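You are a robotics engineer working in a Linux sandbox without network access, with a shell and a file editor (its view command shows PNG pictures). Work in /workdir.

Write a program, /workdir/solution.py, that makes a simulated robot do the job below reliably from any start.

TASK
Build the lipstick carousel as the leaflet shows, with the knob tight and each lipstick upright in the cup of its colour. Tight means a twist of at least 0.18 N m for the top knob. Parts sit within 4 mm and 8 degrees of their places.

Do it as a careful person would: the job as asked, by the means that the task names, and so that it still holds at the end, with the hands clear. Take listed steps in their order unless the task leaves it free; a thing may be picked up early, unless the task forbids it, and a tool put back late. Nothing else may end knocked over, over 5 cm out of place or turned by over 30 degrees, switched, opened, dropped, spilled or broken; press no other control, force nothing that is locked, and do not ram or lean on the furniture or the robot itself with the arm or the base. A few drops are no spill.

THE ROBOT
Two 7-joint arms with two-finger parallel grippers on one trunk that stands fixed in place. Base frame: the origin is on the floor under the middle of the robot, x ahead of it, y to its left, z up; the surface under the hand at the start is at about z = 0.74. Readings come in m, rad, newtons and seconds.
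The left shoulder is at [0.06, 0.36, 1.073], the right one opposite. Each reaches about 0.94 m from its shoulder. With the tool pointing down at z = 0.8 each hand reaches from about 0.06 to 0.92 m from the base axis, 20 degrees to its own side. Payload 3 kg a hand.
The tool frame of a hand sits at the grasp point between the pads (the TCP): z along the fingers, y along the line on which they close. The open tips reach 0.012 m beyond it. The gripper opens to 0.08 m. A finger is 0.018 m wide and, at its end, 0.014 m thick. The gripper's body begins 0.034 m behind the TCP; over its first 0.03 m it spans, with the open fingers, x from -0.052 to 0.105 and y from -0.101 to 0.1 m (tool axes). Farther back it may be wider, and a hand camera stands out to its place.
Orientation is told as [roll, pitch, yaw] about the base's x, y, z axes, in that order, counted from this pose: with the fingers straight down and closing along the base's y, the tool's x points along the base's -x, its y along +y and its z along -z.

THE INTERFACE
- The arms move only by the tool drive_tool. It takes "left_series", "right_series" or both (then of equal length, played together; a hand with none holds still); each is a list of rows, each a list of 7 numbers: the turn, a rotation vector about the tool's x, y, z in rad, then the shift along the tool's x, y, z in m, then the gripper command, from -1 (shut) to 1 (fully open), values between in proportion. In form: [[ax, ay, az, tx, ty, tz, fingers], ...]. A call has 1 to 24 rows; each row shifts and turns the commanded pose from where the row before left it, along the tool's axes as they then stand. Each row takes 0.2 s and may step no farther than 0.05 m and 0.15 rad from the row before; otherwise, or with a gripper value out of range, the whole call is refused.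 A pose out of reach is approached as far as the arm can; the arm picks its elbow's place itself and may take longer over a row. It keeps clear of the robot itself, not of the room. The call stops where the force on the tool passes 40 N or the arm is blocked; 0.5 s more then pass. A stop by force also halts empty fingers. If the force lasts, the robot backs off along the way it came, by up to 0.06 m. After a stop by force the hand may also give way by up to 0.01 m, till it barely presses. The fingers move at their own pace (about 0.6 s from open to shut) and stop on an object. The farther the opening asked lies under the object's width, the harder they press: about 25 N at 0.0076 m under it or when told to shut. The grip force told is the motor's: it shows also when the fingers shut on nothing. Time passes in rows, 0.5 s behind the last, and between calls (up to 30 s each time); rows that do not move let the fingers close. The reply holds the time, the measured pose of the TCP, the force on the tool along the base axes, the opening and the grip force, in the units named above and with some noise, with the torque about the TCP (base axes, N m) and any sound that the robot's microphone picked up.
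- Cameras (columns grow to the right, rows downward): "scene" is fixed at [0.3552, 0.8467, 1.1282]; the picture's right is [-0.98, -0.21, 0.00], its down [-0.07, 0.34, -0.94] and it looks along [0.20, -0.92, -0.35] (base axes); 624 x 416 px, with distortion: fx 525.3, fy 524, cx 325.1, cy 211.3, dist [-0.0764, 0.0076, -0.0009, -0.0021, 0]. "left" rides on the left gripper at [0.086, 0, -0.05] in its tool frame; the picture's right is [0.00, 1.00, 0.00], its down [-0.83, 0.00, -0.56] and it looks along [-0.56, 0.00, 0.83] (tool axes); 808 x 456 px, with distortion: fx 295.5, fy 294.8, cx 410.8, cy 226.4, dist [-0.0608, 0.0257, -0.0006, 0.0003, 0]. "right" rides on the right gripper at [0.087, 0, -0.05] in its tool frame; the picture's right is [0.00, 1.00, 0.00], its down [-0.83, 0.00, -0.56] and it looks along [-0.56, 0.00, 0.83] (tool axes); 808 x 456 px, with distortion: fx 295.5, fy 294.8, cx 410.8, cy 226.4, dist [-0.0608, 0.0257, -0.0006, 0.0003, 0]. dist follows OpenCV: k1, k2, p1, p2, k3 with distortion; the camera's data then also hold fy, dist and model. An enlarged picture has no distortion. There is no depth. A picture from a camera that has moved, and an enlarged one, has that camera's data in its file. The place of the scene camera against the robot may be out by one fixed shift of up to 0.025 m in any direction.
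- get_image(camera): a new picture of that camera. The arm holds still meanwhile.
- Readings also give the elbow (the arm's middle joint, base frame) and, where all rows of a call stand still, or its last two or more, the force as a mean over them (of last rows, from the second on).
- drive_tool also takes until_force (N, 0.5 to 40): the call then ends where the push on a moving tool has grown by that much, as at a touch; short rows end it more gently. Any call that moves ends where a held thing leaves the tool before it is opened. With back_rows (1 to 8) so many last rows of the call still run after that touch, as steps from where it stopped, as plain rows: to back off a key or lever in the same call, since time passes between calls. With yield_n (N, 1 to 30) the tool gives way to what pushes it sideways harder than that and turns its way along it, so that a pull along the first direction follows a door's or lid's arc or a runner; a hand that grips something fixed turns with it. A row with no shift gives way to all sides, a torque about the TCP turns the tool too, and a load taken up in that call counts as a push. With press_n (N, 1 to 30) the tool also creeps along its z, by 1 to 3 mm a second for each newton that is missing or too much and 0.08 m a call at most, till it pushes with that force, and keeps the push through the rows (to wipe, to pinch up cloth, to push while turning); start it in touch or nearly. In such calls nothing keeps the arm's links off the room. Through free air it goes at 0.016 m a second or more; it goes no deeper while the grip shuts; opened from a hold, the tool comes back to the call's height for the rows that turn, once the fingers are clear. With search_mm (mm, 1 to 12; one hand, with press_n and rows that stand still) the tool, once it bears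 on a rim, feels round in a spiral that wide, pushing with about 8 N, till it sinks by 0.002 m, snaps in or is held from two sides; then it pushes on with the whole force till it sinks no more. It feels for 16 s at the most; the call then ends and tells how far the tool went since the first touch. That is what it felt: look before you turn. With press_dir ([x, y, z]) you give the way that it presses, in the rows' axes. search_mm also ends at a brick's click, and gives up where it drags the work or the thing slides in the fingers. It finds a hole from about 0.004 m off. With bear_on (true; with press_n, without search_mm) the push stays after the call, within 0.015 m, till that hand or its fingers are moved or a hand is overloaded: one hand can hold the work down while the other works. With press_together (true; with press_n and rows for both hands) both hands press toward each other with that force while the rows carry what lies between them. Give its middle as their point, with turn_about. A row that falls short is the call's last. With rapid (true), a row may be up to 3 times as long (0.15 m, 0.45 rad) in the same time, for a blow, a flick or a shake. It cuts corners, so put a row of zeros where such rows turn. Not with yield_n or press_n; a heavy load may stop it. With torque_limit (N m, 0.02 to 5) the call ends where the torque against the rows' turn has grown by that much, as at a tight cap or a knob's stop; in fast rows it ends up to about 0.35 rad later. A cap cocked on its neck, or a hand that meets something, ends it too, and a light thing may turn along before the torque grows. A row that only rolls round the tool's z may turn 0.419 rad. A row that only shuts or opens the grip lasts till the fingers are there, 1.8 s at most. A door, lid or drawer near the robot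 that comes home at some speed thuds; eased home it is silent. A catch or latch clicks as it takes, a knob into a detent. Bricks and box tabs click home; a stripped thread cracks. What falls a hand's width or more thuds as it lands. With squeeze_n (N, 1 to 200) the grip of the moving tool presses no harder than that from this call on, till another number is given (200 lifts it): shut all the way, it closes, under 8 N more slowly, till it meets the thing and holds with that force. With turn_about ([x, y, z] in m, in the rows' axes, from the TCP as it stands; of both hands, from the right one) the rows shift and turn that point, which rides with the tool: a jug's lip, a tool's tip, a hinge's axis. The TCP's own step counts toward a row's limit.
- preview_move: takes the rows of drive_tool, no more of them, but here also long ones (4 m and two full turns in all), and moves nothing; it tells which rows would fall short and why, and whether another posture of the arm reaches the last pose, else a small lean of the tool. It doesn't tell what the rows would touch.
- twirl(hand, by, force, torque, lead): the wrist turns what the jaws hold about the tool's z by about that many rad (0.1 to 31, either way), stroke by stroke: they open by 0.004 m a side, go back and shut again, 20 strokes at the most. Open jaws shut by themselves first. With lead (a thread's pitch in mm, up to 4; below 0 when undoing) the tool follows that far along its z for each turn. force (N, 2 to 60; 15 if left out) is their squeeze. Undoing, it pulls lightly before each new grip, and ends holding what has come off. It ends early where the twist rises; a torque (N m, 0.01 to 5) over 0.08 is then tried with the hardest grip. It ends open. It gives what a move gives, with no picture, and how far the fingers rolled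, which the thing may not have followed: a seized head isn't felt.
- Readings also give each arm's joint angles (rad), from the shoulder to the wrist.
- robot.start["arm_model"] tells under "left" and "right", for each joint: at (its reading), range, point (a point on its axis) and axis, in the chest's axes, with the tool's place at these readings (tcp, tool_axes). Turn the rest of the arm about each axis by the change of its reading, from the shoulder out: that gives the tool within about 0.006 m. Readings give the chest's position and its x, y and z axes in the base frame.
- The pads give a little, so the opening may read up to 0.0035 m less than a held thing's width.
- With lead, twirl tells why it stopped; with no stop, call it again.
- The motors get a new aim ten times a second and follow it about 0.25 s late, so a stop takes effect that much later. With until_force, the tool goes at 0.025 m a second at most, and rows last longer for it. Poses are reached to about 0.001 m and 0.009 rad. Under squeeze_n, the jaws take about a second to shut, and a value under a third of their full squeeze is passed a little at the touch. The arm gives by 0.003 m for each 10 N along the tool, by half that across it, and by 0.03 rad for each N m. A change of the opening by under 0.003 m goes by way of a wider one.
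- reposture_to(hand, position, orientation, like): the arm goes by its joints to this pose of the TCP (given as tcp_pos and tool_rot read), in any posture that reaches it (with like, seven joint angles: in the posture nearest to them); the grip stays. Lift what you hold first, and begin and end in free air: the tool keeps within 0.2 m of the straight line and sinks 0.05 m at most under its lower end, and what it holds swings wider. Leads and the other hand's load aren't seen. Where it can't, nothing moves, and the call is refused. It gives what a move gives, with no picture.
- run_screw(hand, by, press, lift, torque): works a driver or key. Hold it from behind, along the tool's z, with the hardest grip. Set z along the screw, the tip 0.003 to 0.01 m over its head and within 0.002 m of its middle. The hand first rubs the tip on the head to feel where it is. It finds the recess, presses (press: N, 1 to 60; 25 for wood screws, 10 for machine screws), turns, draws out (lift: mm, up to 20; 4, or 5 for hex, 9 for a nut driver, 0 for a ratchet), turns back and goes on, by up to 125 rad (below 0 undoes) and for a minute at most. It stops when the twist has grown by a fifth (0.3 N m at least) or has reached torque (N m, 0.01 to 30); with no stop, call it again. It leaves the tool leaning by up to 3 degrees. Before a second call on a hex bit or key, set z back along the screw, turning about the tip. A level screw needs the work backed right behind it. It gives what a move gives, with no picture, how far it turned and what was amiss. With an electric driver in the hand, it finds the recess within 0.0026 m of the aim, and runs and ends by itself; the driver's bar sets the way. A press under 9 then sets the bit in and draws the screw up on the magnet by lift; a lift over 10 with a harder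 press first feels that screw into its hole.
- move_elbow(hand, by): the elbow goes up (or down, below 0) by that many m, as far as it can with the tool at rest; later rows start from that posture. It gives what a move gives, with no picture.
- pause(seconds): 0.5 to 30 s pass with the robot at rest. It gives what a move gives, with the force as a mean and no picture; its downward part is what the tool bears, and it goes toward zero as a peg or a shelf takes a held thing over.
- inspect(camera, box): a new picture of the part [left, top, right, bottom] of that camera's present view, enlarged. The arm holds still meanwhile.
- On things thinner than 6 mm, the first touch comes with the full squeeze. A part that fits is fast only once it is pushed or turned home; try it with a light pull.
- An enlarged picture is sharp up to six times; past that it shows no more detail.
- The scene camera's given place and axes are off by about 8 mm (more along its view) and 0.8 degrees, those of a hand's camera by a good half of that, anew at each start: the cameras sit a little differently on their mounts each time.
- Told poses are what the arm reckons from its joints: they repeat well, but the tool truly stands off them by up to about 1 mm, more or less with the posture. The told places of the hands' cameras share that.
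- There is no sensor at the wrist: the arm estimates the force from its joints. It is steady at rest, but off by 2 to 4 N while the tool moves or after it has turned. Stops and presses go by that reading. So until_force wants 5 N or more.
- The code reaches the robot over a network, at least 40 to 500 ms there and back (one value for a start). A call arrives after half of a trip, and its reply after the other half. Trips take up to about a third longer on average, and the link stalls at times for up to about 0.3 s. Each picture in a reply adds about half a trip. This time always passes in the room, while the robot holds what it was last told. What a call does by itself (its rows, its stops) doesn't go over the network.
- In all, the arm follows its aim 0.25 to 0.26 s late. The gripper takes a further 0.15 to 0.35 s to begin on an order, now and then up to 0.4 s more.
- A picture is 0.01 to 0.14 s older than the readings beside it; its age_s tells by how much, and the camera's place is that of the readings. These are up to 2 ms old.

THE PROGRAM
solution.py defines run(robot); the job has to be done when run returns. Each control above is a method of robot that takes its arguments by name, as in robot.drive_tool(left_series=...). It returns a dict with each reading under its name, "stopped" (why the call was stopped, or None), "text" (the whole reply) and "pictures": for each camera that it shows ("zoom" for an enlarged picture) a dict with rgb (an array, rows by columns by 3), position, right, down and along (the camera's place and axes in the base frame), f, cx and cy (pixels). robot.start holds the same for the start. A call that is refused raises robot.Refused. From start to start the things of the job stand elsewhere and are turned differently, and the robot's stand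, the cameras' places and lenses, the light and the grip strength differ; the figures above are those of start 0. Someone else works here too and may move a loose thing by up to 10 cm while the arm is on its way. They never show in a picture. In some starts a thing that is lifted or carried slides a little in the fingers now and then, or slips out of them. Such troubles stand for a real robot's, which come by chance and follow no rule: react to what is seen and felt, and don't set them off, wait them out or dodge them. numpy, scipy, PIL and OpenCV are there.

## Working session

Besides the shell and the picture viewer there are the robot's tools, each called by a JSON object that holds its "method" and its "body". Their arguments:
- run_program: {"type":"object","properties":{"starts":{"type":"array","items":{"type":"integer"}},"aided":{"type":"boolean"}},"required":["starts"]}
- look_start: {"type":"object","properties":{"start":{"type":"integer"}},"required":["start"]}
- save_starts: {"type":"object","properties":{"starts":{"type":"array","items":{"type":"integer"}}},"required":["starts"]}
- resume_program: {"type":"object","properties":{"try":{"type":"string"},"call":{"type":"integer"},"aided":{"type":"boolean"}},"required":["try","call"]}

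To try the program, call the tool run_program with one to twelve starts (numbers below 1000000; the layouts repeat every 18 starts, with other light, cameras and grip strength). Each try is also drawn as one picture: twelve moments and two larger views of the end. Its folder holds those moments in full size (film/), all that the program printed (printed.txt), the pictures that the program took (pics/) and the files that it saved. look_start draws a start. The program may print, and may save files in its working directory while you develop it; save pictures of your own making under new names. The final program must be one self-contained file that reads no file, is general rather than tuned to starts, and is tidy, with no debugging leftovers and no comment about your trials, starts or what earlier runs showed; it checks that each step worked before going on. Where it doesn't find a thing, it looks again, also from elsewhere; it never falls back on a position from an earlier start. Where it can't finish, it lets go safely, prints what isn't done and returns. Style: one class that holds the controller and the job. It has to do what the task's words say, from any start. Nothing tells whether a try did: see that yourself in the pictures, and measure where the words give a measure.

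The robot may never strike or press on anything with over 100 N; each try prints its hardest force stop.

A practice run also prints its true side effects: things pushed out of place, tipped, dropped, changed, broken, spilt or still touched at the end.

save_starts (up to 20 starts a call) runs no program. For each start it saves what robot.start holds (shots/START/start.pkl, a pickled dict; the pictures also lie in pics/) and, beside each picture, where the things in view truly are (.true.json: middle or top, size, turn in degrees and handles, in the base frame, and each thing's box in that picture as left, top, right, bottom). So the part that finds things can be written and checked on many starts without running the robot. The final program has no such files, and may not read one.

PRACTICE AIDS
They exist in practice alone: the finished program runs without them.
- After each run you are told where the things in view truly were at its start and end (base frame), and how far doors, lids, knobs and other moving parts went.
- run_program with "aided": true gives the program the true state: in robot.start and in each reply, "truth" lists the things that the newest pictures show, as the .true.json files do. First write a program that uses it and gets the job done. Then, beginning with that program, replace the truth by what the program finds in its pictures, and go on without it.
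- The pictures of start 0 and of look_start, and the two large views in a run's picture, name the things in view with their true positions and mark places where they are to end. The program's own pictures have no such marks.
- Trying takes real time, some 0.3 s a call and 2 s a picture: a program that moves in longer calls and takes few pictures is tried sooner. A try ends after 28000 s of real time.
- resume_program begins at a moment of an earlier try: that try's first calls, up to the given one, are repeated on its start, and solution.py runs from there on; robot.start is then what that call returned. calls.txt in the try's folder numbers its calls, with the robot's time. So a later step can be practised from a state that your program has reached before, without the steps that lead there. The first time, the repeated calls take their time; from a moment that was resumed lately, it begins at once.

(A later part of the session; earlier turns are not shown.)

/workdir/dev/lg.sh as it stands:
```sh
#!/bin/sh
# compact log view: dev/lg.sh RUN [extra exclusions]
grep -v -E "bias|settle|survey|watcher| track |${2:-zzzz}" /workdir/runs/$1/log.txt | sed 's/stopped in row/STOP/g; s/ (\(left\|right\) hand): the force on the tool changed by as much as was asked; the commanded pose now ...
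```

{"method": "run_program", "body": {"starts": [54,56,59,62,63,64,65,66,69,70,71], "aided": true}}

```text
start 54: the program ran to its end; ended at 903 s after 476 calls; force stops 0; side effects: none; picture: runs/024_start54/film.png
truly, at the start (base frame, m): carousel base middle [0.641, -0.056, 0.822], turned -89.0 degrees; divider middle [0.543, -0.38, 0.766], turned -90.0 degrees; divider middle [0.581, -0.38, 0.766], turned -90.0 degrees; divider middle [0.619, -0.38, 0.766], turned -90.0 degrees; divider middle [0.657, -0.38, 0.766], turned -90.0 degrees; new red lipstick middle [0.689, -0.237, 0.781], turned 163.0 degrees; new orange lipstick middle [0.658, -0.484, 0.776], turned -57.0 degrees; new beige lipstick middle [0.725, -0.48, 0.776], turned 178.0 degrees; new pink lipstick middle [0.481, -0.275, 0.776], turned 78.0 degrees; new purple lipstick middle [0.754, -0.086, 0.776], turned -95.0 degrees; new brown lipstick middle [0.572, -0.469, 0.776], turned -8.0 degrees; thrust bearing middle [0.505, 0.03, 0.744], turned 25.0 degrees; large pink turntable middle [0.621, 0.268, 0.768], turned -92.0 degrees; spacer sleeve middle [0.614, 0.397, 0.751], turned 169.0 degrees; thrust bearing middle [0.483, -0.101, 0.744], turned -105.0 degrees; small cream turntable middle [0.583, -0.258, 0.766], turned -70.0 degrees
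truly, at the end (base frame, m): carousel base middle [0.642, -0.056, 0.822], turned -86.0 degrees; divider middle [0.613, -0.092, 0.791], turned -127.0 degrees; divider middle [0.678, -0.083, 0.791], turned -37.0 degrees; divider middle [0.669, -0.018, 0.791], turned 53.0 degrees; divider middle [0.604, -0.027, 0.791], turned -38.0 degrees; new red lipstick middle [0.674, -0.083, 0.883], turned -143.0 degrees; new orange lipstick middle [0.682, -0.042, 0.883], turned -42.0 degrees; new beige lipstick middle [0.65, -0.014, 0.883], turned -117.0 degrees; new pink lipstick middle [0.608, -0.028, 0.883], turned 12.0 degrees; new purple lipstick middle [0.601, -0.07, 0.883], turned 170.0 degrees; new brown lipstick middle [0.634, -0.099, 0.883], turned 11.0 degrees; large pink turntable middle [0.641, -0.055, 0.789], turned -37.0 degrees; spacer sleeve middle [0.642, -0.055, 0.823], turned -127.0 degrees; small cream turntable middle [0.642, -0.056, 0.864], turned -41.0 degrees; black collar middle [0.642, -0.056, 0.891], turned -4.0 degrees; top knob middle [0.642, -0.056, 0.906], turned -154.0 degrees
The carousel is built; the knob took a twist of 0.30 N m.

start 56: the program ran to its end; ended at 1133 s after 502 calls; force stops 0; side effects: none; picture: runs/024_start56/film.png
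truly, at the start (base frame, m): carousel base middle [0.468, 0.11, 0.822], turned 83.0 degrees; divider middle [0.393, -0.23, 0.766], turned -90.0 degrees; divider middle [0.431, -0.23, 0.766], turned -90.0 degrees; divider middle [0.469, -0.23, 0.766], turned -90.0 degrees; divider middle [0.507, -0.23, 0.766], turned -90.0 degrees; new red lipstick middle [0.32, -0.307, 0.776], turned 102.0 degrees; new orange lipstick middle [0.389, 0.24, 0.776], turned -22.0 degrees; new beige lipstick middle [0.542, -0.354, 0.776], turned -119.0 degrees; new pink lipstick middle [0.622, 0.012, 0.776], turned -98.0 degrees; new purple lipstick middle [0.617, 0.239, 0.776], turned 80.0 degrees; new brown lipstick middle [0.368, 0.035, 0.776], turned -108.0 degrees; thrust bearing middle [0.557, 0.254, 0.744], turned -99.0 degrees; large pink turntable middle [0.466, 0.428, 0.768], turned -92.0 degrees; spacer sleeve middle [0.327, 0.396, 0.751], turned -55.0 degrees; thrust bearing middle [0.364, 0.102, 0.744], turned 90.0 degrees; small cream turntable middle [0.468, -0.113, 0.766], turned -101.0 degrees
truly, at the end (base frame, m): carousel base middle [0.471, 0.115, 0.822], turned -9.0 degrees; divider middle [0.438, 0.147, 0.791], turned 136.0 degrees; divider middle [0.506, 0.082, 0.791], turned -44.0 degrees; divider middle [0.439, 0.081, 0.791], turned -134.0 degrees; divider middle [0.503, 0.149, 0.791], turned 46.0 degrees; new red lipstick middle [0.32, -0.307, 0.776], turned 102.0 degrees; new orange lipstick middle [0.389, 0.24, 0.776], turned -22.0 degrees; new beige lipstick middle [0.542, -0.354, 0.776], turned -119.0 degrees; new pink lipstick middle [0.622, 0.012, 0.776], turned -98.0 degrees; new purple lipstick middle [0.617, 0.239, 0.776], turned 80.0 degrees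; new brown lipstick middle [0.368, 0.035, 0.776], turned -108.0 degrees; large pink turntable middle [0.471, 0.115, 0.789], turned -134.0 degrees; spacer sleeve middle [0.471, 0.115, 0.823], turned 167.0 degrees; small cream turntable middle [0.471, 0.115, 0.864], turned 134.0 degrees; black collar middle [0.47, 0.115, 0.891], turned 163.0 degrees; top knob middle [0.471, 0.115, 0.906], turned -24.0 degrees
Setback: the fingers do not get down beside the bearing
Setback: the fingers do not get down beside the bearing
Setback: the carousel is not where it was
Setback: the carousel is not where it was
Setback: the carousel is not where it was
Setback: the carousel is not where it was
Not done: red lipstick, orange lipstick, beige lipstick, pink lipstick, purple lipstick, brown lipstick, tightening the knob

start 59: the program ran to its end; ended at 1121 s after 499 calls; force stops 0; side effects: none; picture: runs/024_start59/film.png
truly, at the start (base frame, m): carousel base middle [0.661, 0.035, 0.822], turned -86.0 degrees; divider middle [0.55, -0.267, 0.766], turned -101.0 degrees; divider middle [0.587, -0.274, 0.766], turned -101.0 degrees; divider middle [0.624, -0.282, 0.766], turned -101.0 degrees; divider middle [0.662, -0.289, 0.766], turned -101.0 degrees; new red lipstick middle [0.709, 0.165, 0.776], turned 37.0 degrees; new orange lipstick middle [0.485, -0.231, 0.776], turned -96.0 degrees; new beige lipstick middle [0.537, 0.015, 0.776], turned -171.0 degrees; new pink lipstick middle [0.575, -0.393, 0.776], turned -177.0 degrees; new purple lipstick middle [0.47, -0.162, 0.776], turned 48.0 degrees; new brown lipstick middle [0.479, -0.007, 0.776], turned 97.0 degrees; thrust bearing middle [0.505, 0.07, 0.744], turned 153.0 degrees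; large pink turntable middle [0.605, 0.382, 0.768], turned -90.0 degrees; spacer sleeve middle [0.925, 0.333, 0.751], turned -156.0 degrees; thrust bearing middle [0.633, 0.177, 0.744], turned 5.0 degrees; small cream turntable middle [0.612, -0.155, 0.766], turned -81.0 degrees
truly, at the end (base frame, m): carousel base middle [0.662, 0.035, 0.822], turned -87.0 degrees; divider middle [0.627, 0.068, 0.791], turned 136.0 degrees; divider middle [0.694, 0.07, 0.791], turned 47.0 degrees; divider middle [0.695, 0.004, 0.791], turned -43.0 degrees; divider middle [0.629, 0.001, 0.791], turned -133.0 degrees; new red lipstick middle [0.631, 0.006, 0.883], turned 0.0 degrees; new orange lipstick middle [0.671, -0.006, 0.883], turned -32.0 degrees; new beige lipstick middle [0.703, 0.023, 0.883], turned -167.0 degrees; new pink lipstick middle [0.693, 0.064, 0.883], turned -154.0 degrees; new purple lipstick middle [0.651, 0.077, 0.883], turned 102.0 degrees; new brown lipstick middle [0.62, 0.048, 0.883], turned 51.0 degrees; large pink turntable middle [0.662, 0.035, 0.789], turned -43.0 degrees; spacer sleeve middle [0.662, 0.035, 0.823], turned -26.0 degrees; small cream turntable middle [0.662, 0.035, 0.864], turned -136.0 degrees; black collar middle [0.661, 0.035, 0.891], turned -70.0 degrees; top knob middle [0.662, 0.035, 0.906], turned 91.0 degrees
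Setback: the fingers do not get down beside the knob
The carousel is built; the knob took a twist of 0.26 N m.

start 62: the program ran to its end; ended at 905 s after 456 calls; force stops 0; side effects: none; picture: runs/024_start62/film.png
truly, at the start (base frame, m): carousel base middle [0.586, -0.082, 0.822], turned 87.0 degrees; divider middle [0.443, -0.43, 0.766], turned -90.0 degrees; divider middle [0.481, -0.43, 0.766], turned -90.0 degrees; divider middle [0.519, -0.43, 0.766], turned -90.0 degrees; divider middle [0.557, -0.43, 0.766], turned -90.0 degrees; new red lipstick middle [0.386, -0.452, 0.776], turned -134.0 degrees; new orange lipstick middle [0.402, -0.541, 0.776], turned 155.0 degrees; new beige lipstick middle [0.673, -0.277, 0.776], turned 90.0 degrees; new pink lipstick middle [0.553, -0.512, 0.776], turned -147.0 degrees; new purple lipstick middle [0.362, -0.311, 0.776], turned 26.0 degrees; new brown lipstick middle [0.406, -0.124, 0.776], turned 154.0 degrees; thrust bearing middle [0.392, -0.068, 0.744], turned -114.0 degrees; large pink turntable middle [0.493, 0.281, 0.768], turned -98.0 degrees; spacer sleeve middle [0.482, -0.155, 0.751], turned -25.0 degrees; thrust bearing middle [0.758, 0.177, 0.744], turned 140.0 degrees; small cream turntable middle [0.483, -0.308, 0.766], turned -70.0 degrees
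truly, at the end (base frame, m): carousel base middle [0.587, -0.081, 0.822], turned 88.0 degrees; divider middle [0.62, -0.117, 0.791], turned 133.0 degrees; divider middle [0.623, -0.05, 0.791], turned -138.0 degrees; divider middle [0.553, -0.113, 0.791], turned -138.0 degrees; divider middle [0.558, -0.047, 0.791], turned 132.0 degrees; new red lipstick middle [0.618, -0.11, 0.883], turned -58.0 degrees; new orange lipstick middle [0.628, -0.068, 0.883], turned -173.0 degrees; new beige lipstick middle [0.597, -0.038, 0.883], turned 151.0 degrees; new pink lipstick middle [0.555, -0.051, 0.883], turned 168.0 degrees; new purple lipstick middle [0.545, -0.093, 0.883], turned 62.0 degrees; new brown lipstick middle [0.577, -0.122, 0.883], turned 125.0 degrees; thrust bearing middle [0.587, -0.081, 0.762], turned -114.0 degrees; large pink turntable middle [0.588, -0.081, 0.789], turned 132.0 degrees; spacer sleeve middle [0.587, -0.081, 0.823], turned -155.0 degrees; thrust bearing middle [0.587, -0.081, 0.839], turned 131.0 degrees; small cream turntable middle [0.587, -0.081, 0.864], turned -44.0 degrees
The carousel is built; the knob took a twist of 0.42 N m.

start 63: the program ran to its end; ended at 1016 s after 496 calls; force stops 0; side effects: none; picture: runs/024_start63/film.png
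truly, at the start (base frame, m): carousel base middle [0.569, -0.022, 0.822], turned 163.0 degrees; divider middle [0.599, -0.407, 0.766], turned -90.0 degrees; divider middle [0.637, -0.406, 0.766], turned -90.0 degrees; divider middle [0.675, -0.406, 0.766], turned -90.0 degrees; divider middle [0.713, -0.406, 0.766], turned -90.0 degrees; new red lipstick middle [0.821, -0.144, 0.776], turned 168.0 degrees; new orange lipstick middle [0.59, -0.13, 0.776], turned -174.0 degrees; new beige lipstick middle [0.533, -0.374, 0.776], turned 133.0 degrees; new pink lipstick middle [0.699, -0.111, 0.776], turned -3.0 degrees; new purple lipstick middle [0.755, -0.098, 0.776], turned 107.0 degrees; new brown lipstick middle [0.689, -0.04, 0.776], turned 75.0 degrees; thrust bearing middle [0.69, 0.061, 0.744], turned -28.0 degrees; large pink turntable middle [0.656, 0.29, 0.768], turned -91.0 degrees; spacer sleeve middle [0.558, 0.086, 0.751], turned 94.0 degrees; thrust bearing middle [0.791, -0.031, 0.744], turned -67.0 degrees; small cream turntable middle [0.638, -0.284, 0.766], turned -70.0 degrees
truly, at the end (base frame, m): carousel base middle [0.571, -0.02, 0.822], turned 163.0 degrees; divider middle [0.605, -0.049, 0.791], turned -42.0 degrees; divider middle [0.602, 0.015, 0.791], turned 47.0 degrees; divider middle [0.54, -0.053, 0.791], turned -132.0 degrees; divider middle [0.536, 0.013, 0.791], turned -42.0 degrees; new red lipstick middle [0.6, -0.05, 0.883], turned -119.0 degrees; new orange lipstick middle [0.612, -0.009, 0.883], turned 154.0 degrees; new beige lipstick middle [0.583, 0.022, 0.883], turned -179.0 degrees; new pink lipstick middle [0.541, 0.012, 0.883], turned -120.0 degrees; new purple lipstick middle [0.529, -0.029, 0.883], turned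 85.0 degrees; new brown lipstick middle [0.558, -0.06, 0.883], turned -16.0 degrees; large pink turntable middle [0.571, -0.019, 0.789], turned -42.0 degrees; spacer sleeve middle [0.571, -0.019, 0.823], turned 108.0 degrees; small cream turntable middle [0.571, -0.019, 0.864], turned -47.0 degrees; black collar middle [0.571, -0.02, 0.891], turned -170.0 degrees; top knob middle [0.571, -0.02, 0.906], turned -162.0 degrees
Setback: the bearing is not where it was
Setback: the washer does not sit in the fingers
The carousel is built; the knob took a twist of 0.25 N m.

start 64: the program ran to its end; ended at 920 s after 459 calls; force stops 0; side effects: none; picture: runs/024_start64/film.png
truly, at the start (base frame, m): carousel base middle [0.648, -0.018, 0.822], turned 26.0 degrees; divider middle [0.493, -0.38, 0.766], turned -90.0 degrees; divider middle [0.531, -0.38, 0.766], turned -90.0 degrees; divider middle [0.569, -0.38, 0.766], turned -90.0 degrees; divider middle [0.607, -0.38, 0.766], turned -90.0 degrees; new red lipstick middle [0.646, -0.237, 0.781], turned -119.0 degrees; new orange lipstick middle [0.423, -0.272, 0.776], turned -122.0 degrees; new beige lipstick middle [0.531, -0.297, 0.781], turned -174.0 degrees; new pink lipstick middle [0.44, -0.388, 0.776], turned -104.0 degrees; new purple lipstick middle [0.625, -0.5, 0.776], turned -30.0 degrees; new brown lipstick middle [0.644, -0.327, 0.781], turned -93.0 degrees; thrust bearing middle [0.435, 0.176, 0.744], turned -165.0 degrees; large pink turntable middle [0.562, 0.274, 0.768], turned -91.0 degrees; spacer sleeve middle [0.617, 0.425, 0.751], turned -20.0 degrees; thrust bearing middle [0.468, 0.077, 0.744], turned -164.0 degrees; small cream turntable middle [0.464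, -0.113, 0.761], turned 112.0 degrees
truly, at the end (base frame, m): carousel base middle [0.648, -0.017, 0.822], turned 26.0 degrees; divider middle [0.682, -0.047, 0.791], turned -42.0 degrees; divider middle [0.678, 0.018, 0.791], turned 48.0 degrees; divider middle [0.617, -0.05, 0.791], turned -132.0 degrees; divider middle [0.613, 0.015, 0.791], turned 138.0 degrees; new red lipstick middle [0.678, 0.014, 0.883], turned -119.0 degrees; new orange lipstick middle [0.636, 0.024, 0.883], turned -57.0 degrees; new beige lipstick middle [0.607, -0.006, 0.883], turned 147.0 degrees; new pink lipstick middle [0.618, -0.048, 0.883], turned -78.0 degrees; new purple lipstick middle [0.66, -0.058, 0.883], turned 67.0 degrees; new brown lipstick middle [0.69, -0.027, 0.883], turned -102.0 degrees; thrust bearing middle [0.648, -0.017, 0.839], turned 151.0 degrees; large pink turntable middle [0.648, -0.017, 0.789], turned -42.0 degrees; spacer sleeve middle [0.648, -0.017, 0.823], turned -30.0 degrees; thrust bearing middle [0.648, -0.016, 0.762], turned -76.0 degrees; small cream turntable middle [0.648, -0.017, 0.864], turned 46.0 degrees
The carousel is built; the knob took a twist of 0.31 N m.

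start 65: the program ran to its end; ended at 919 s after 494 calls; force stops 0; side effects: none; picture: runs/024_start65/film.png
truly, at the start (base frame, m): carousel base middle [0.603, 0.084, 0.822], turned 80.0 degrees; divider middle [0.505, -0.275, 0.766], turned -89.0 degrees; divider middle [0.543, -0.274, 0.766], turned -89.0 degrees; divider middle [0.581, -0.273, 0.766], turned -89.0 degrees; divider middle [0.619, -0.272, 0.766], turned -89.0 degrees; new red lipstick middle [0.445, 0.024, 0.776], turned -114.0 degrees; new orange lipstick middle [0.485, 0.076, 0.776], turned -61.0 degrees; new beige lipstick middle [0.592, -0.363, 0.776], turned 82.0 degrees; new pink lipstick middle [0.543, -0.371, 0.776], turned -96.0 degrees; new purple lipstick middle [0.676, 0.197, 0.776], turned -80.0 degrees; new brown lipstick middle [0.698, -0.05, 0.776], turned 18.0 degrees; thrust bearing middle [0.758, 0.427, 0.744], turned 61.0 degrees; large pink turntable middle [0.502, 0.379, 0.768], turned -87.0 degrees; spacer sleeve middle [0.472, 0.147, 0.751], turned -95.0 degrees; thrust bearing middle [0.499, -0.032, 0.744], turned 37.0 degrees; small cream turntable middle [0.543, -0.152, 0.766], turned -69.0 degrees
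truly, at the end (base frame, m): carousel base middle [0.607, 0.085, 0.822], turned 74.0 degrees; divider middle [0.641, 0.116, 0.791], turned 43.0 degrees; divider middle [0.638, 0.052, 0.791], turned 133.0 degrees; divider middle [0.575, 0.119, 0.791], turned 133.0 degrees; divider middle [0.573, 0.054, 0.791], turned -137.0 degrees; new red lipstick middle [0.635, 0.053, 0.883], turned -92.0 degrees; new orange lipstick middle [0.65, 0.094, 0.883], turned -65.0 degrees; new beige lipstick middle [0.621, 0.126, 0.883], turned 132.0 degrees; new pink lipstick middle [0.579, 0.117, 0.883], turned -161.0 degrees; new purple lipstick middle [0.565, 0.077, 0.883], turned -130.0 degrees; new brown lipstick middle [0.592, 0.045, 0.883], turned -41.0 degrees; large pink turntable middle [0.607, 0.085, 0.789], turned -47.0 degrees; spacer sleeve middle [0.607, 0.085, 0.823], turned -106.0 degrees; small cream turntable middle [0.607, 0.085, 0.864], turned -49.0 degrees; black collar middle [0.607, 0.086, 0.891], turned -30.0 degrees; top knob middle [0.607, 0.085, 0.906], turned 26.0 degrees
The carousel is built; the knob took a twist of 0.33 N m.

start 66: the program ran to its end; ended at 1070 s after 549 calls; force stops 1, the hardest at 40 N; side effects: none; picture: runs/024_start66/film.png
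truly, at the start (base frame, m): carousel base middle [0.577, 0.017, 0.822], turned -130.0 degrees; divider middle [0.493, -0.33, 0.766], turned -90.0 degrees; divider middle [0.531, -0.33, 0.766], turned -90.0 degrees; divider middle [0.569, -0.33, 0.766], turned -90.0 degrees; divider middle [0.607, -0.33, 0.766], turned -90.0 degrees; new red lipstick middle [0.638, -0.236, 0.781], turned -166.0 degrees; new orange lipstick middle [0.421, -0.201, 0.776], turned -48.0 degrees; new beige lipstick middle [0.48, -0.104, 0.776], turned 80.0 degrees; new pink lipstick middle [0.706, -0.062, 0.776], turned 39.0 degrees; new purple lipstick middle [0.445, 0.022, 0.776], turned -69.0 degrees; new brown lipstick middle [0.493, -0.412, 0.776], turned -28.0 degrees; thrust bearing middle [0.712, 0.084, 0.744], turned -119.0 degrees; large pink turntable middle [0.583, 0.335, 0.768], turned -90.0 degrees; spacer sleeve middle [0.603, 0.136, 0.751], turned -130.0 degrees; thrust bearing middle [0.425, 0.15, 0.744], turned -137.0 degrees; small cream turntable middle [0.533, -0.208, 0.766], turned -70.0 degrees
truly, at the end (base frame, m): carousel base middle [0.61, 0.003, 0.822], turned 179.0 degrees; divider middle [0.601, -0.042, 0.791], turned -101.0 degrees; divider middle [0.619, 0.048, 0.791], turned 79.0 degrees; divider middle [0.655, -0.005, 0.791], turned -11.0 degrees; divider middle [0.565, 0.013, 0.791], turned 169.0 degrees; new red lipstick middle [0.568, 0.011, 0.883], turned 159.0 degrees; new orange lipstick middle [0.582, -0.029, 0.883], turned -48.0 degrees; new beige lipstick middle [0.624, -0.036, 0.883], turned 135.0 degrees; new pink lipstick middle [0.652, -0.004, 0.883], turned -76.0 degrees; new purple lipstick middle [0.638, 0.037, 0.883], turned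 -119.0 degrees; new brown lipstick middle [0.595, 0.045, 0.883], turned -13.0 degrees; large pink turntable middle [0.61, 0.003, 0.789], turned -11.0 degrees; spacer sleeve middle [0.61, 0.003, 0.823], turned -146.0 degrees; small cream turntable middle [0.61, 0.004, 0.864], turned 170.0 degrees; black collar middle [0.61, 0.004, 0.891], turned 109.0 degrees; top knob middle [0.61, 0.003, 0.906], turned -35.0 degrees
Setback: the divider is not seen in the fingers
Setback: the knob is not between the fingers
The carousel is built; the knob took a twist of 0.27 N m.

start 69: the program ran to its end; ended at 1122 s after 587 calls; force stops 0; side effects: none; picture: runs/024_start69/film.png
truly, at the start (base frame, m): carousel base middle [0.292, -0.098, 0.822], turned -106.0 degrees; divider middle [0.343, -0.38, 0.766], turned -90.0 degrees; divider middle [0.381, -0.38, 0.766], turned -90.0 degrees; divider middle [0.419, -0.38, 0.766], turned -90.0 degrees; divider middle [0.457, -0.38, 0.766], turned -90.0 degrees; new red lipstick middle [0.288, -0.398, 0.776], turned 72.0 degrees; new orange lipstick middle [0.524, -0.113, 0.776], turned 162.0 degrees; new beige lipstick middle [0.481, -0.135, 0.776], turned 107.0 degrees; new pink lipstick middle [0.436, -0.16, 0.776], turned 110.0 degrees; new purple lipstick middle [0.622, -0.409, 0.776], turned 154.0 degrees; new brown lipstick middle [0.281, -0.49, 0.776], turned 88.0 degrees; thrust bearing middle [0.297, 0.086, 0.744], turned 67.0 degrees; large pink turntable middle [0.422, 0.302, 0.768], turned -87.0 degrees; spacer sleeve middle [0.671, 0.194, 0.751], turned 177.0 degrees; thrust bearing middle [0.531, 0.015, 0.744], turned 136.0 degrees; small cream turntable middle [0.378, -0.49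, 0.761], turned 6.0 degrees
truly, at the end (base frame, m): carousel base middle [0.293, -0.099, 0.822], turned -103.0 degrees; divider middle [0.325, -0.066, 0.791], turned -133.0 degrees; divider middle [0.262, -0.132, 0.791], turned 46.0 degrees; divider middle [0.328, -0.131, 0.791], turned 137.0 degrees; divider middle [0.26, -0.067, 0.791], turned 137.0 degrees; new red lipstick middle [0.324, -0.068, 0.883], turned 108.0 degrees; new orange lipstick middle [0.282, -0.057, 0.883], turned 128.0 degrees; new beige lipstick middle [0.251, -0.088, 0.883], turned 48.0 degrees; new pink lipstick middle [0.264, -0.129, 0.883], turned 66.0 degrees; new purple lipstick middle [0.305, -0.139, 0.883], turned -115.0 degrees; new brown lipstick middle [0.335, -0.109, 0.883], turned -152.0 degrees; thrust bearing middle [0.294, -0.098, 0.762], turned 38.0 degrees; large pink turntable middle [0.294, -0.099, 0.789], turned -43.0 degrees; spacer sleeve middle [0.293, -0.099, 0.823], turned -144.0 degrees; thrust bearing middle [0.293, -0.098, 0.839], turned 114.0 degrees; small cream turntable middle [0.294, -0.098, 0.864], turned 46.0 degrees
Setback: the divider does not go into its place
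Setback: the orange lipstick does not sit in the fingers
The carousel is built; the knob took a twist of 0.36 N m.

start 70: the program ran to its end; ended at 1167 s after 607 calls; force stops 1, the hardest at 40 N; side effects: none; picture: runs/024_start70/film.png
truly, at the start (base frame, m): carousel base middle [0.595, 0.022, 0.822], turned 36.0 degrees; divider middle [0.443, -0.33, 0.766], turned -90.0 degrees; divider middle [0.481, -0.33, 0.766], turned -90.0 degrees; divider middle [0.519, -0.33, 0.766], turned -90.0 degrees; divider middle [0.557, -0.33, 0.766], turned -90.0 degrees; new red lipstick middle [0.488, -0.188, 0.781], turned 145.0 degrees; new orange lipstick middle [0.491, -0.268, 0.781], turned 73.0 degrees; new beige lipstick middle [0.699, -0.445, 0.776], turned -6.0 degrees; new pink lipstick middle [0.374, -0.241, 0.776], turned -91.0 degrees; new purple lipstick middle [0.374, -0.332, 0.776], turned -89.0 degrees; new brown lipstick middle [0.586, -0.154, 0.781], turned -17.0 degrees; thrust bearing middle [0.44, 0.018, 0.744], turned -60.0 degrees; large pink turntable middle [0.505, 0.33, 0.768], turned -90.0 degrees; spacer sleeve middle [0.638, 0.272, 0.756], turned -120.0 degrees; thrust bearing middle [0.456, 0.149, 0.744], turned 35.0 degrees; small cream turntable middle [0.552, -0.477, 0.761], turned 170.0 degrees
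truly, at the end (base frame, m): carousel base middle [0.639, 0.019, 0.822], turned 7.0 degrees; divider middle [0.648, -0.026, 0.791], turned -78.0 degrees; divider middle [0.684, 0.029, 0.791], turned 12.0 degrees; divider middle [0.594, 0.01, 0.791], turned -168.0 degrees; divider middle [0.629, 0.065, 0.791], turned 102.0 degrees; new red lipstick middle [0.598, 0.005, 0.883], turned 123.0 degrees; new orange lipstick middle [0.63, -0.022, 0.883], turned 117.0 degrees; new beige lipstick middle [0.671, -0.009, 0.883], turned -52.0 degrees; new pink lipstick middle [0.679, 0.034, 0.883], turned -107.0 degrees; new purple lipstick middle [0.647, 0.062, 0.883], turned -40.0 degrees; new brown lipstick middle [0.606, 0.048, 0.883], turned 2.0 degrees; large pink turntable middle [0.638, 0.019, 0.789], turned 102.0 degrees; spacer sleeve middle [0.639, 0.019, 0.823], turned 159.0 degrees; small cream turntable middle [0.639, 0.02, 0.864], turned -161.0 degrees; black collar middle [0.639, 0.02, 0.891], turned -50.0 degrees; top knob middle [0.639, 0.019, 0.906], turned -61.0 degrees
Setback: the knob is not between the fingers
Setback: the knob is not between the fingers
The carousel is built; the knob took a twist of 0.28 N m.

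start 71: the program ran to its end; ended at 1023 s after 487 calls; force stops 0; side effects: none; picture: runs/024_start71/film.png
truly, at the start (base frame, m): carousel base middle [0.664, 0.022, 0.822], turned 177.0 degrees; divider middle [0.489, -0.285, 0.766], turned -88.0 degrees; divider middle [0.527, -0.283, 0.766], turned -88.0 degrees; divider middle [0.565, -0.282, 0.766], turned -88.0 degrees; divider middle [0.603, -0.28, 0.766], turned -88.0 degrees; new red lipstick middle [0.56, 0.087, 0.776], turned -168.0 degrees; new orange lipstick middle [0.569, -0.426, 0.776], turned 144.0 degrees; new beige lipstick middle [0.754, -0.252, 0.776], turned -37.0 degrees; new pink lipstick middle [0.426, 0.062, 0.776], turned -16.0 degrees; new purple lipstick middle [0.541, 0.146, 0.776], turned -162.0 degrees; new brown lipstick middle [0.426, -0.194, 0.776], turned -17.0 degrees; thrust bearing middle [0.482, 0.071, 0.744], turned -32.0 degrees; large pink turntable middle [0.516, 0.425, 0.768], turned -89.0 degrees; spacer sleeve middle [0.501, 0.007, 0.751], turned 75.0 degrees; thrust bearing middle [0.698, 0.191, 0.744], turned -133.0 degrees; small cream turntable middle [0.582, -0.161, 0.766], turned -86.0 degrees
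truly, at the end (base frame, m): carousel base middle [0.666, 0.023, 0.822], turned 176.0 degrees; divider middle [0.633, -0.01, 0.791], turned -135.0 degrees; divider middle [0.632, 0.057, 0.791], turned 135.0 degrees; divider middle [0.698, -0.009, 0.791], turned -45.0 degrees; divider middle [0.699, 0.057, 0.791], turned 45.0 degrees; new red lipstick middle [0.635, -0.007, 0.883], turned 151.0 degrees; new orange lipstick middle [0.676, -0.017, 0.883], turned -126.0 degrees; new beige lipstick middle [0.707, 0.012, 0.883], turned -28.0 degrees; new pink lipstick middle [0.696, 0.054, 0.883], turned -43.0 degrees; new purple lipstick middle [0.655, 0.065, 0.883], turned -150.0 degrees; new brown lipstick middle [0.624, 0.035, 0.883], turned -47.0 degrees; large pink turntable middle [0.665, 0.024, 0.789], turned -45.0 degrees; spacer sleeve middle [0.665, 0.023, 0.823], turned 113.0 degrees; small cream turntable middle [0.665, 0.024, 0.864], turned -136.0 degrees; black collar middle [0.666, 0.024, 0.891], turned 69.0 degrees; top knob middle [0.666, 0.023, 0.906], turned 25.0 degrees
Setback: the bearing does not sit in the fingers
The carousel is built; the knob took a twist of 0.26 N m.
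```

```bash
cd /workdir; cp -r src dev/src_v4; cat > dev/kn.sh <<'EOF'
#!/bin/sh
/workdir/dev/lg.sh $1 "corner" | sed -n '/seat knob/,/== red/p' | awk '/ stroke /{printf "%s ", $0; next} {print}' | sed 's/ stroke//; s/[0-9]* twist/tw/' | cut -c1-190
EOF
chmod +x dev/kn.sh; for r in 56 66 70; do echo == $r; dev/kn.sh 024_start$r | tail -n +9; done
```

```text
== 56
342 1.71 [0.4681 0.1106 0.9112] 0.0247 (-4.9 -1.4 12.1) tw 0.03 778.9 0.9032 
347 1.71 [0.4679 0.1107 0.9122] 0.0258 (-5.6 -4.3 10.8) tw -0.07 792 0.9039 
352 -1 [0.4679 0.1105 0.9123] 0.0245 (0.2 -5.2 15.4) tw -0.01 804.1 0.9061 
357 -1 [0.4678 0.1104 0.9125] 0.0245 (-3.2 -0.4 14.2) tw 0.01 816 0.9072 
362 -1 [0.4685 0.1101 0.9114] 0.0245 (-2.1 -1.1 12.3) tw -0.01 827.7 0.906 
367 -0.99 [0.4678 0.1102 0.9120] 0.0245 (-0.2 -2.1 13.3) tw 0 839.7 0.9057 
372 -1 [0.4680 0.1101 0.9124] 0.0245 (-1 -1.4 13.6) tw 0.01 851.1 0.9064 
377 -0.99 [0.4682 0.1100 0.9117] 0.0245 (-4.2 -5.7 14.3) tw -0.08 863.3 0.9062 
382 -1 [0.4677 0.1103 0.9114] 0.0245 (-3.4 0.6 13.5) tw -0.06 875.6 0.9056 
387 T 884.1 STOP 18 torque
387 -1.09 [0.4691 0.1104 0.9121] 0.0245 (0.7 -1.1 4.2) tw 0.34 887.5 0.9118 ((carousel (0.469 0.112 0.822) 77))
393 T 893.8 STOP 7 torque
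393 -1.75 [0.4687 0.1103 0.9123] 0.0245 (0.7 0.1 4.4) tw 0.2 896.8 0.9126 ((carousel (0.47 0.112 0.822) 71))
399 T 903.6 STOP 8 torque
399 -1.72 [0.4691 0.1096 0.9117] 0.0245 (-0.6 -1.1 4.2) tw 0.1 906.7 0.9119 
404 T 916.3 STOP 16 torque
404 -1.17 [0.4674 0.1113 0.9096] 0.0255 (0.8 0 2.3) tw 0.38 919.7 0.9094 ((carousel (0.469 0.112 0.822) 48))
410 SETBACK the carousel is not where it was ((0.0796 [0.4699 0.4902 1.0308]) (0.0454 [0.4686 0.1114 0.9898])) 922.4
416 elbow (-0.0879 0.284 1.354) (-0.169 -0.719 0.644 2.574 0.438 1.215 -0.304)
417 TEXT move_elbow 940.1 left hand out of reach, approached as far as the arm can: row 1
417 elbow (-0.0578 0.3579 1.377) (0.206 -0.604 0.323 2.592 0.201 1.14 -0.098)
419 carousel moved [0.9 0.7 0.1]
419 seat [-0.2 -0.5 -0.4] [ 0. -0. 0.]
419 seat knob [0.4703 0.1105 0.8938] 0.53/0.74/0.39 0.45/0.71/0.39 0.52/0.75/0.39
428 T 972.7 STOP 18 torque
428 -1.06 [0.4707 0.1119 0.9095] 0.0251 (0.3 -0.7 4.1) tw 0.38 976.1 0.9098 ((carousel (0.469 0.114 0.822) 38))
434 T 982.6 STOP 7 torque
434 -1.77 [0.4709 0.1116 0.9120] 0.0247 (-2.5 -1 3.4) tw 0.53 985.9 0.912 ((carousel (0.471 0.113 0.822) 31))
440 SETBACK the carousel is not where it was ((0.0796 [0.4695 0.4908 1.0292]) (0.0456 [0.4708 0.1119 0.9912])) 988.7
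448 carousel moved [-0.6 -0.7 1.6]
448 seat [-0.4 0. -0.6] [-0. 0. 0.]
448 seat knob [0.4718 0.1121 0.8941] 0.54/0.77/0.39 0.45/0.74/0.39 0.54/0.78/0.39
457 T 1037 STOP 9 torque
457 -1.58 [0.4726 0.1130 0.9121] 0.0245 (0.5 -1.1 4.1) tw 0.32 1040 0.9117 ((carousel (0.471 0.114 0.822) 21))
463 T 1047 STOP 10 torque
463 -1.55 [0.4727 0.1125 0.9117] 0.0245 (-0.9 -0.3 3.5) tw 0.28 1050 0.9112 ((carousel (0.471 0.114 0.822) 18))
469 SETBACK the carousel is not where it was ((0.0796 [0.4706 0.4930 1.0309]) (0.0454 [0.4728 0.1123 0.9915])) 1053
477 carousel moved [0.4 0.4 0.4]
477 seat [-0.5 0.6 -0.6] [-0. -0.1 0. ]
477 seat knob [0.4717 0.1129 0.8943] 0.52/0.79/0.39 0.47/0.71/0.39 0.66/0.83/0.39
478 elbow (0.007 -0.1939 1.349) (-1.033 -0.777 0.494 2.721 0.374 1.161 -0.82)
479 TEXT move_elbow 1082 right hand out of reach, approached as far as the arm can: row 1
479 elbow (-0.028 -0.2409 1.364) (-0.785 -0.712 0.267 2.731 0.197 1.112 -0.667)
487 T 1100 STOP 11 torque
487 -1.55 [0.4723 0.1122 0.9121] 0.0245 (-1.2 -0.7 5) tw 0.26 1103 0.9124 ((carousel (0.471 0.113 0.822) 17))
493 -1.02 [0.4732 0.1127 0.9103] 0.0249 (-0.7 -4.4 17.3) tw 0.45 1116 0.9045 ((carousel (0.471 0.115 0.822) -9))
499 SETBACK the carousel is not where it was ((0.0796 [0.4713 0.4919 1.0302]) (0.0458 [0.4715 0.1125 0.9844])) 1119
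== 66
303 1.71 [0.5771 0.0174 0.9112] 0.0262 (-4.5 6.8 13.3) tw -0.09 607.7 0.9042 
308 1.71 [0.5772 0.0173 0.9102] 0.0246 (-1.9 5.4 13.2) tw 0.02 620.4 0.9054 
313 -1 [0.5769 0.0173 0.9119] 0.0259 (-3.2 0.7 14.2) tw -0.01 631.1 0.9033 
318 -1 [0.5776 0.0173 0.9117] 0.0246 (-2.9 0.5 15.1) tw 0 642.3 0.9039 
323 -1 [0.5765 0.0176 0.9117] 0.0246 (-5.7 2.3 15.3) tw 0.02 653.5 0.9044 
328 -0.99 [0.5767 0.0177 0.9111] 0.0246 (-3.4 0.3 14.2) tw -0.05 664.4 0.9028 
333 -1 [0.5775 0.0173 0.9115] 0.0246 (-2.2 1 14.6) tw -0.02 675.5 0.9041 
338 -0.99 [0.5770 0.0178 0.9109] 0.0246 (-3.2 -0.1 15.3) tw -0.09 686.9 0.9029 
343 -1.02 [0.5776 0.0178 0.9107] 0.0246 (-2.2 0.8 13.7) tw 0.41 698.1 0.9032 ((carousel (0.579 0.017 0.822) -131))
349 -1 [0.5779 0.0180 0.9075] 0.0246 (-4.6 3.2 15.6) tw 0.21 710.2 0.8997 ((carousel (0.58 0.017 0.822) -133))
356 -1 [0.5782 0.0183 0.9135] 0.0246 (-2.5 4.3 14.6) tw -0.01 723.2 0.9054 
361 -1 [0.5790 0.0189 0.9075] 0.025 (-3.5 4.6 14) tw 0 733.9 0.8992 
366 -1 [0.5780 0.0183 0.9134] 0.0253 (-2.6 3.1 14.2) tw -0.01 745.9 0.9047 
371 T 753.3 STOP 16 torque
371 -1.18 [0.5783 0.0163 0.9076] 0.025 (-1.1 -1.8 0.2) tw 0.18 756.5 0.9073 ((carousel (0.585 0.015 0.822) -155))
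377 T 763.7 STOP 16 torque
377 -1.19 [0.5785 0.0176 0.9075] 0.0246 (-0.8 -1.6 -0.8) tw 0.19 766.8 0.9072 ((carousel (0.584 0.016 0.822) -159))
383 T 774.8 STOP 18 (left hand): the force on the tool passed its limit at 40 N (the readings are from after the stop); the commanded pose is now the measured one
383 -1.03 [0.5770 0.0176 0.9066] 0 (-1.2 -1.4 1.5) tw 0.25 778 0.9065 ((carousel (0.601 0.012 0.822) -177))
389 SETBACK the knob is not between the fingers ((0.0461 [0.5754 0.0172 0.9131]) (0.0797 [0.5750 -0.3625 1.0301])) 783.2
396 carousel moved [ 24.8 -13.6 -0.5]
396 seat [ 0.2 -0. -0.6] [0. 0. 0.]
396 seat knob [0.6015 0.0040 0.8939] 0.57/0.84/0.41 0.40/0.72/0.43 0.48/0.86/0.41
404 -1.01 [0.6031 0.0042 0.9128] 0.0246 (-3.2 0.6 14.2) tw 0.27 816.8 0.9052 ((carousel (0.604 0.004 0.822) -169))
410 -1.01 [0.6032 0.0042 0.9068] 0.0246 (-1.1 -0.4 14.6) tw 0.18 829.1 0.8989 ((carousel (0.604 0.004 0.822) -169))
416 -1 [0.6034 0.0050 0.9069] 0.0246 (-2 2.6 13.8) tw 0.05 840.9 0.899 
421 -1 [0.6033 0.0056 0.9068] 0.025 (-2.7 4.3 13.3) tw -0.09 852.9 0.8992 
426 T 859.6 STOP 13 torque
426 -1.36 [0.6025 0.0038 0.9129] 0.025 (-2.5 -2.7 -0.6) tw 0.27 862.5 0.9121 ((carousel (0.61 0.003 0.822) 179))
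432 seat [ 0.4 0.3 -0.7] [-0.3 -0.1 0. ]
432 seat knob [0.6090 0.0041 0.8945] 0.71/0.84/0.40 0.75/0.74/0.71
432 == red lipstick 864.8 right 0.4 0.0325 (0.5043 0.03797) [ 0. 0. 55.] 
== 70
283 1.71 [0.5952 0.0225 0.9098] 0.0248 (-1.2 2.2 11.7) tw -0.05 559.3 0.9029 
288 1.7 [0.5947 0.0224 0.9091] 0.0257 (-2.8 3.1 12.8) tw 0.04 571.2 0.9017 
293 -0.99 [0.5941 0.0227 0.9089] 0.0248 (-4.4 2.6 14.6) tw 0.14 582 0.9025 
299 -1 [0.5946 0.0226 0.9113] 0.0248 (-4.2 2.8 13.1) tw 0.02 594 0.9046 
304 -1 [0.5948 0.0225 0.9109] 0.0248 (-5.7 2.5 15.8) tw 0.03 605 0.9033 
309 -0.99 [0.5946 0.0225 0.9117] 0.0248 (-4.4 3.1 13.5) tw -0.01 616.2 0.9043 
314 -0.99 [0.5945 0.0225 0.9107] 0.0248 (-1.6 2.4 13.4) tw 0.01 627.5 0.9035 
319 -0.99 [0.5947 0.0225 0.9111] 0.0248 (-1.1 2.1 12.5) tw 0.04 638.9 0.904 
324 -1 [0.5953 0.0225 0.9114] 0.0248 (-2.1 1.1 14.4) tw 0.02 649.6 0.9036 
329 -1 [0.5956 0.0223 0.9081] 0.0264 (-1.2 3.5 12.9) tw 0.18 662.5 0.9006 ((carousel (0.596 0.022 0.822) 35))
335 T 669.7 STOP 16 torque
335 -1.16 [0.5945 0.0230 0.9082] 0.0254 (0.7 -0.8 1.5) tw 0.18 672.8 0.9081 ((carousel (0.597 0.022 0.822) 33))
341 T 680.1 STOP 16 torque
341 -1.21 [0.5950 0.0227 0.9080] 0.0251 (1.2 -1.1 1.4) tw 0.14 683.1 0.908 
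346 -1.01 [0.5947 0.0234 0.9078] 0.0261 (-5.1 5.2 14.8) tw 0.22 694.3 0.9 ((carousel (0.598 0.022 0.822) 31))
352 T 703.1 STOP 17 torque
352 -1.16 [0.5955 0.0228 0.9080] 0.0248 (-0.3 -2.4 1.1) tw 0.26 706.2 0.9078 ((carousel (0.598 0.022 0.822) 30))
358 -1.01 [0.5959 0.0231 0.9070] 0.0251 (-0.7 3.9 12.7) tw 0.12 718.7 0.9001 
363 T 727.7 STOP 18 torque
363 -1.04 [0.5954 0.0234 0.9078] 0.0248 (0.8 -1 -0.5) tw 0.07 730.8 0.9076 
368 T 736.8 STOP 9 torque
368 -1.58 [0.5958 0.0225 0.9080] 0.0261 (-2.1 -2.8 2.3) tw -0.02 739.7 0.9079 
373 -1.01 [0.5961 0.0260 0.9081] 0.0238 (-3.6 8.4 15.1) tw 0.1 752.7 0.9004 
378 SETBACK the knob is not between the fingers ((0.0455 [0.5941 0.0232 0.9126]) (0.0795 [0.5942 -0.3569 1.0292])) 757.4
385 carousel moved [17.6 11.8 -0.7]
385 seat [-0.1 -0.2 -0.5] [ 0. -0. 0.]
385 seat knob [0.6115 0.0338 0.8940] 0.56/0.73/0.39 0.48/0.80/0.41 0.62/0.74/0.41
393 T 786.2 STOP 13 torque
393 -1.39 [0.6130 0.0339 0.9083] 0.0248 (0.2 -1.9 0.4) tw 0.37 789 0.9078 ((carousel (0.613 0.033 0.822) 5))
399 -1.01 [0.6133 0.0336 0.9075] 0.0251 (-2.7 2 15) tw 0.2 801.7 0.9 ((carousel (0.614 0.033 0.822) 4))
405 T 807.8 STOP 8 torque
405 -1.66 [0.6129 0.0338 0.9085] 0.0257 (0 -0.6 2.8) tw -0.02 810.2 0.9082 
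410 -1.01 [0.6131 0.0344 0.9085] 0.0248 (-1.6 1.6 11.4) tw 0.16 822 0.9017 ((carousel (0.615 0.034 0.822) 4))
416 T 828.9 STOP 10 torque
416 -1.51 [0.6123 0.0339 0.9085] 0.0264 (0.1 -1.8 1.9) tw -0.11 831.5 0.9082 
421 -1 [0.6139 0.0357 0.9084] 0.0248 (-2.1 5.5 14.9) tw 0.13 844.4 0.901 
426 T 851.2 STOP 11 torque
426 -1.46 [0.6127 0.0349 0.9084] 0.0261 (0.1 -0.3 0.7) tw 0.12 854 0.9078 
431 T 859.6 STOP 10 torque
431 -1.55 [0.6120 0.0342 0.9082] 0.0254 (-0.9 -1.1 2.4) tw 0.12 862.4 0.9079 
436 -1 [0.6136 0.0372 0.9081] 0.0205 (-2.5 6.1 14.7) 437 T 871.4 STOP 1 (left hand): the force on the tool passed its limit at 40 N (the readings are from after the stop); the commanded pose
tw 0.11 873.2 0.9086 
441 SETBACK the knob is not between the fingers ((0.0462 [0.6110 0.0329 0.9134]) (0.0795 [0.6114 -0.3459 1.0301])) 878.1
448 carousel moved [ 25.2 -14.9 -0.6]
448 seat [-0.2 0.1 -0.1] [ 0. -0. 0.]
448 seat knob [0.6363 0.0193 0.8940] 0.64/0.78/0.41 0.58/0.82/0.43 0.54/0.74/0.41
456 -1.01 [0.6371 0.0193 0.9072] 0.0251 (-0.3 0.5 13.7) tw 0.24 911.9 0.9006 ((carousel (0.638 0.019 0.822) 7))
462 -1 [0.6373 0.0192 0.9079] 0.0251 (-1.5 0.9 14.1) tw 0.2 924.2 0.9 ((carousel (0.638 0.019 0.822) 6))
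468 T 930.5 STOP 9 torque
468 -1.61 [0.6379 0.0199 0.9081] 0.0261 (0.9 -2.2 1.2) tw 0.32 933.2 0.9081 ((carousel (0.638 0.02 0.822) 7))
474 -1.01 [0.6384 0.0194 0.9076] 0.0251 (0.3 -2.9 12.9) tw 0.23 945.9 0.9006 ((carousel (0.638 0.02 0.822) 7))
480 T 950.9 STOP 7 torque
480 -1.79 [0.6362 0.0191 0.9096] 0.0251 (1.1 -3.6 2.3) tw 0.19 953.5 0.9102 ((carousel (0.638 0.02 0.822) 7))
486 -1.01 [0.6376 0.0199 0.9082] 0.0248 (-2.6 1.5 11.9) tw 0.28 965.6 0.9011 ((carousel (0.639 0.019 0.822) 7))
492 seat [-0.1 -0.5 -0.7] [0. 0.1 0. ]
492 seat knob [0.6373 0.0197 0.8943] 0.74/0.79/0.37 0.68/0.86/0.61
492 == red lipstick 967.8 right 0.1 0.0325 (0.3759 0.03424) [ 0. 0. 65.] 
```

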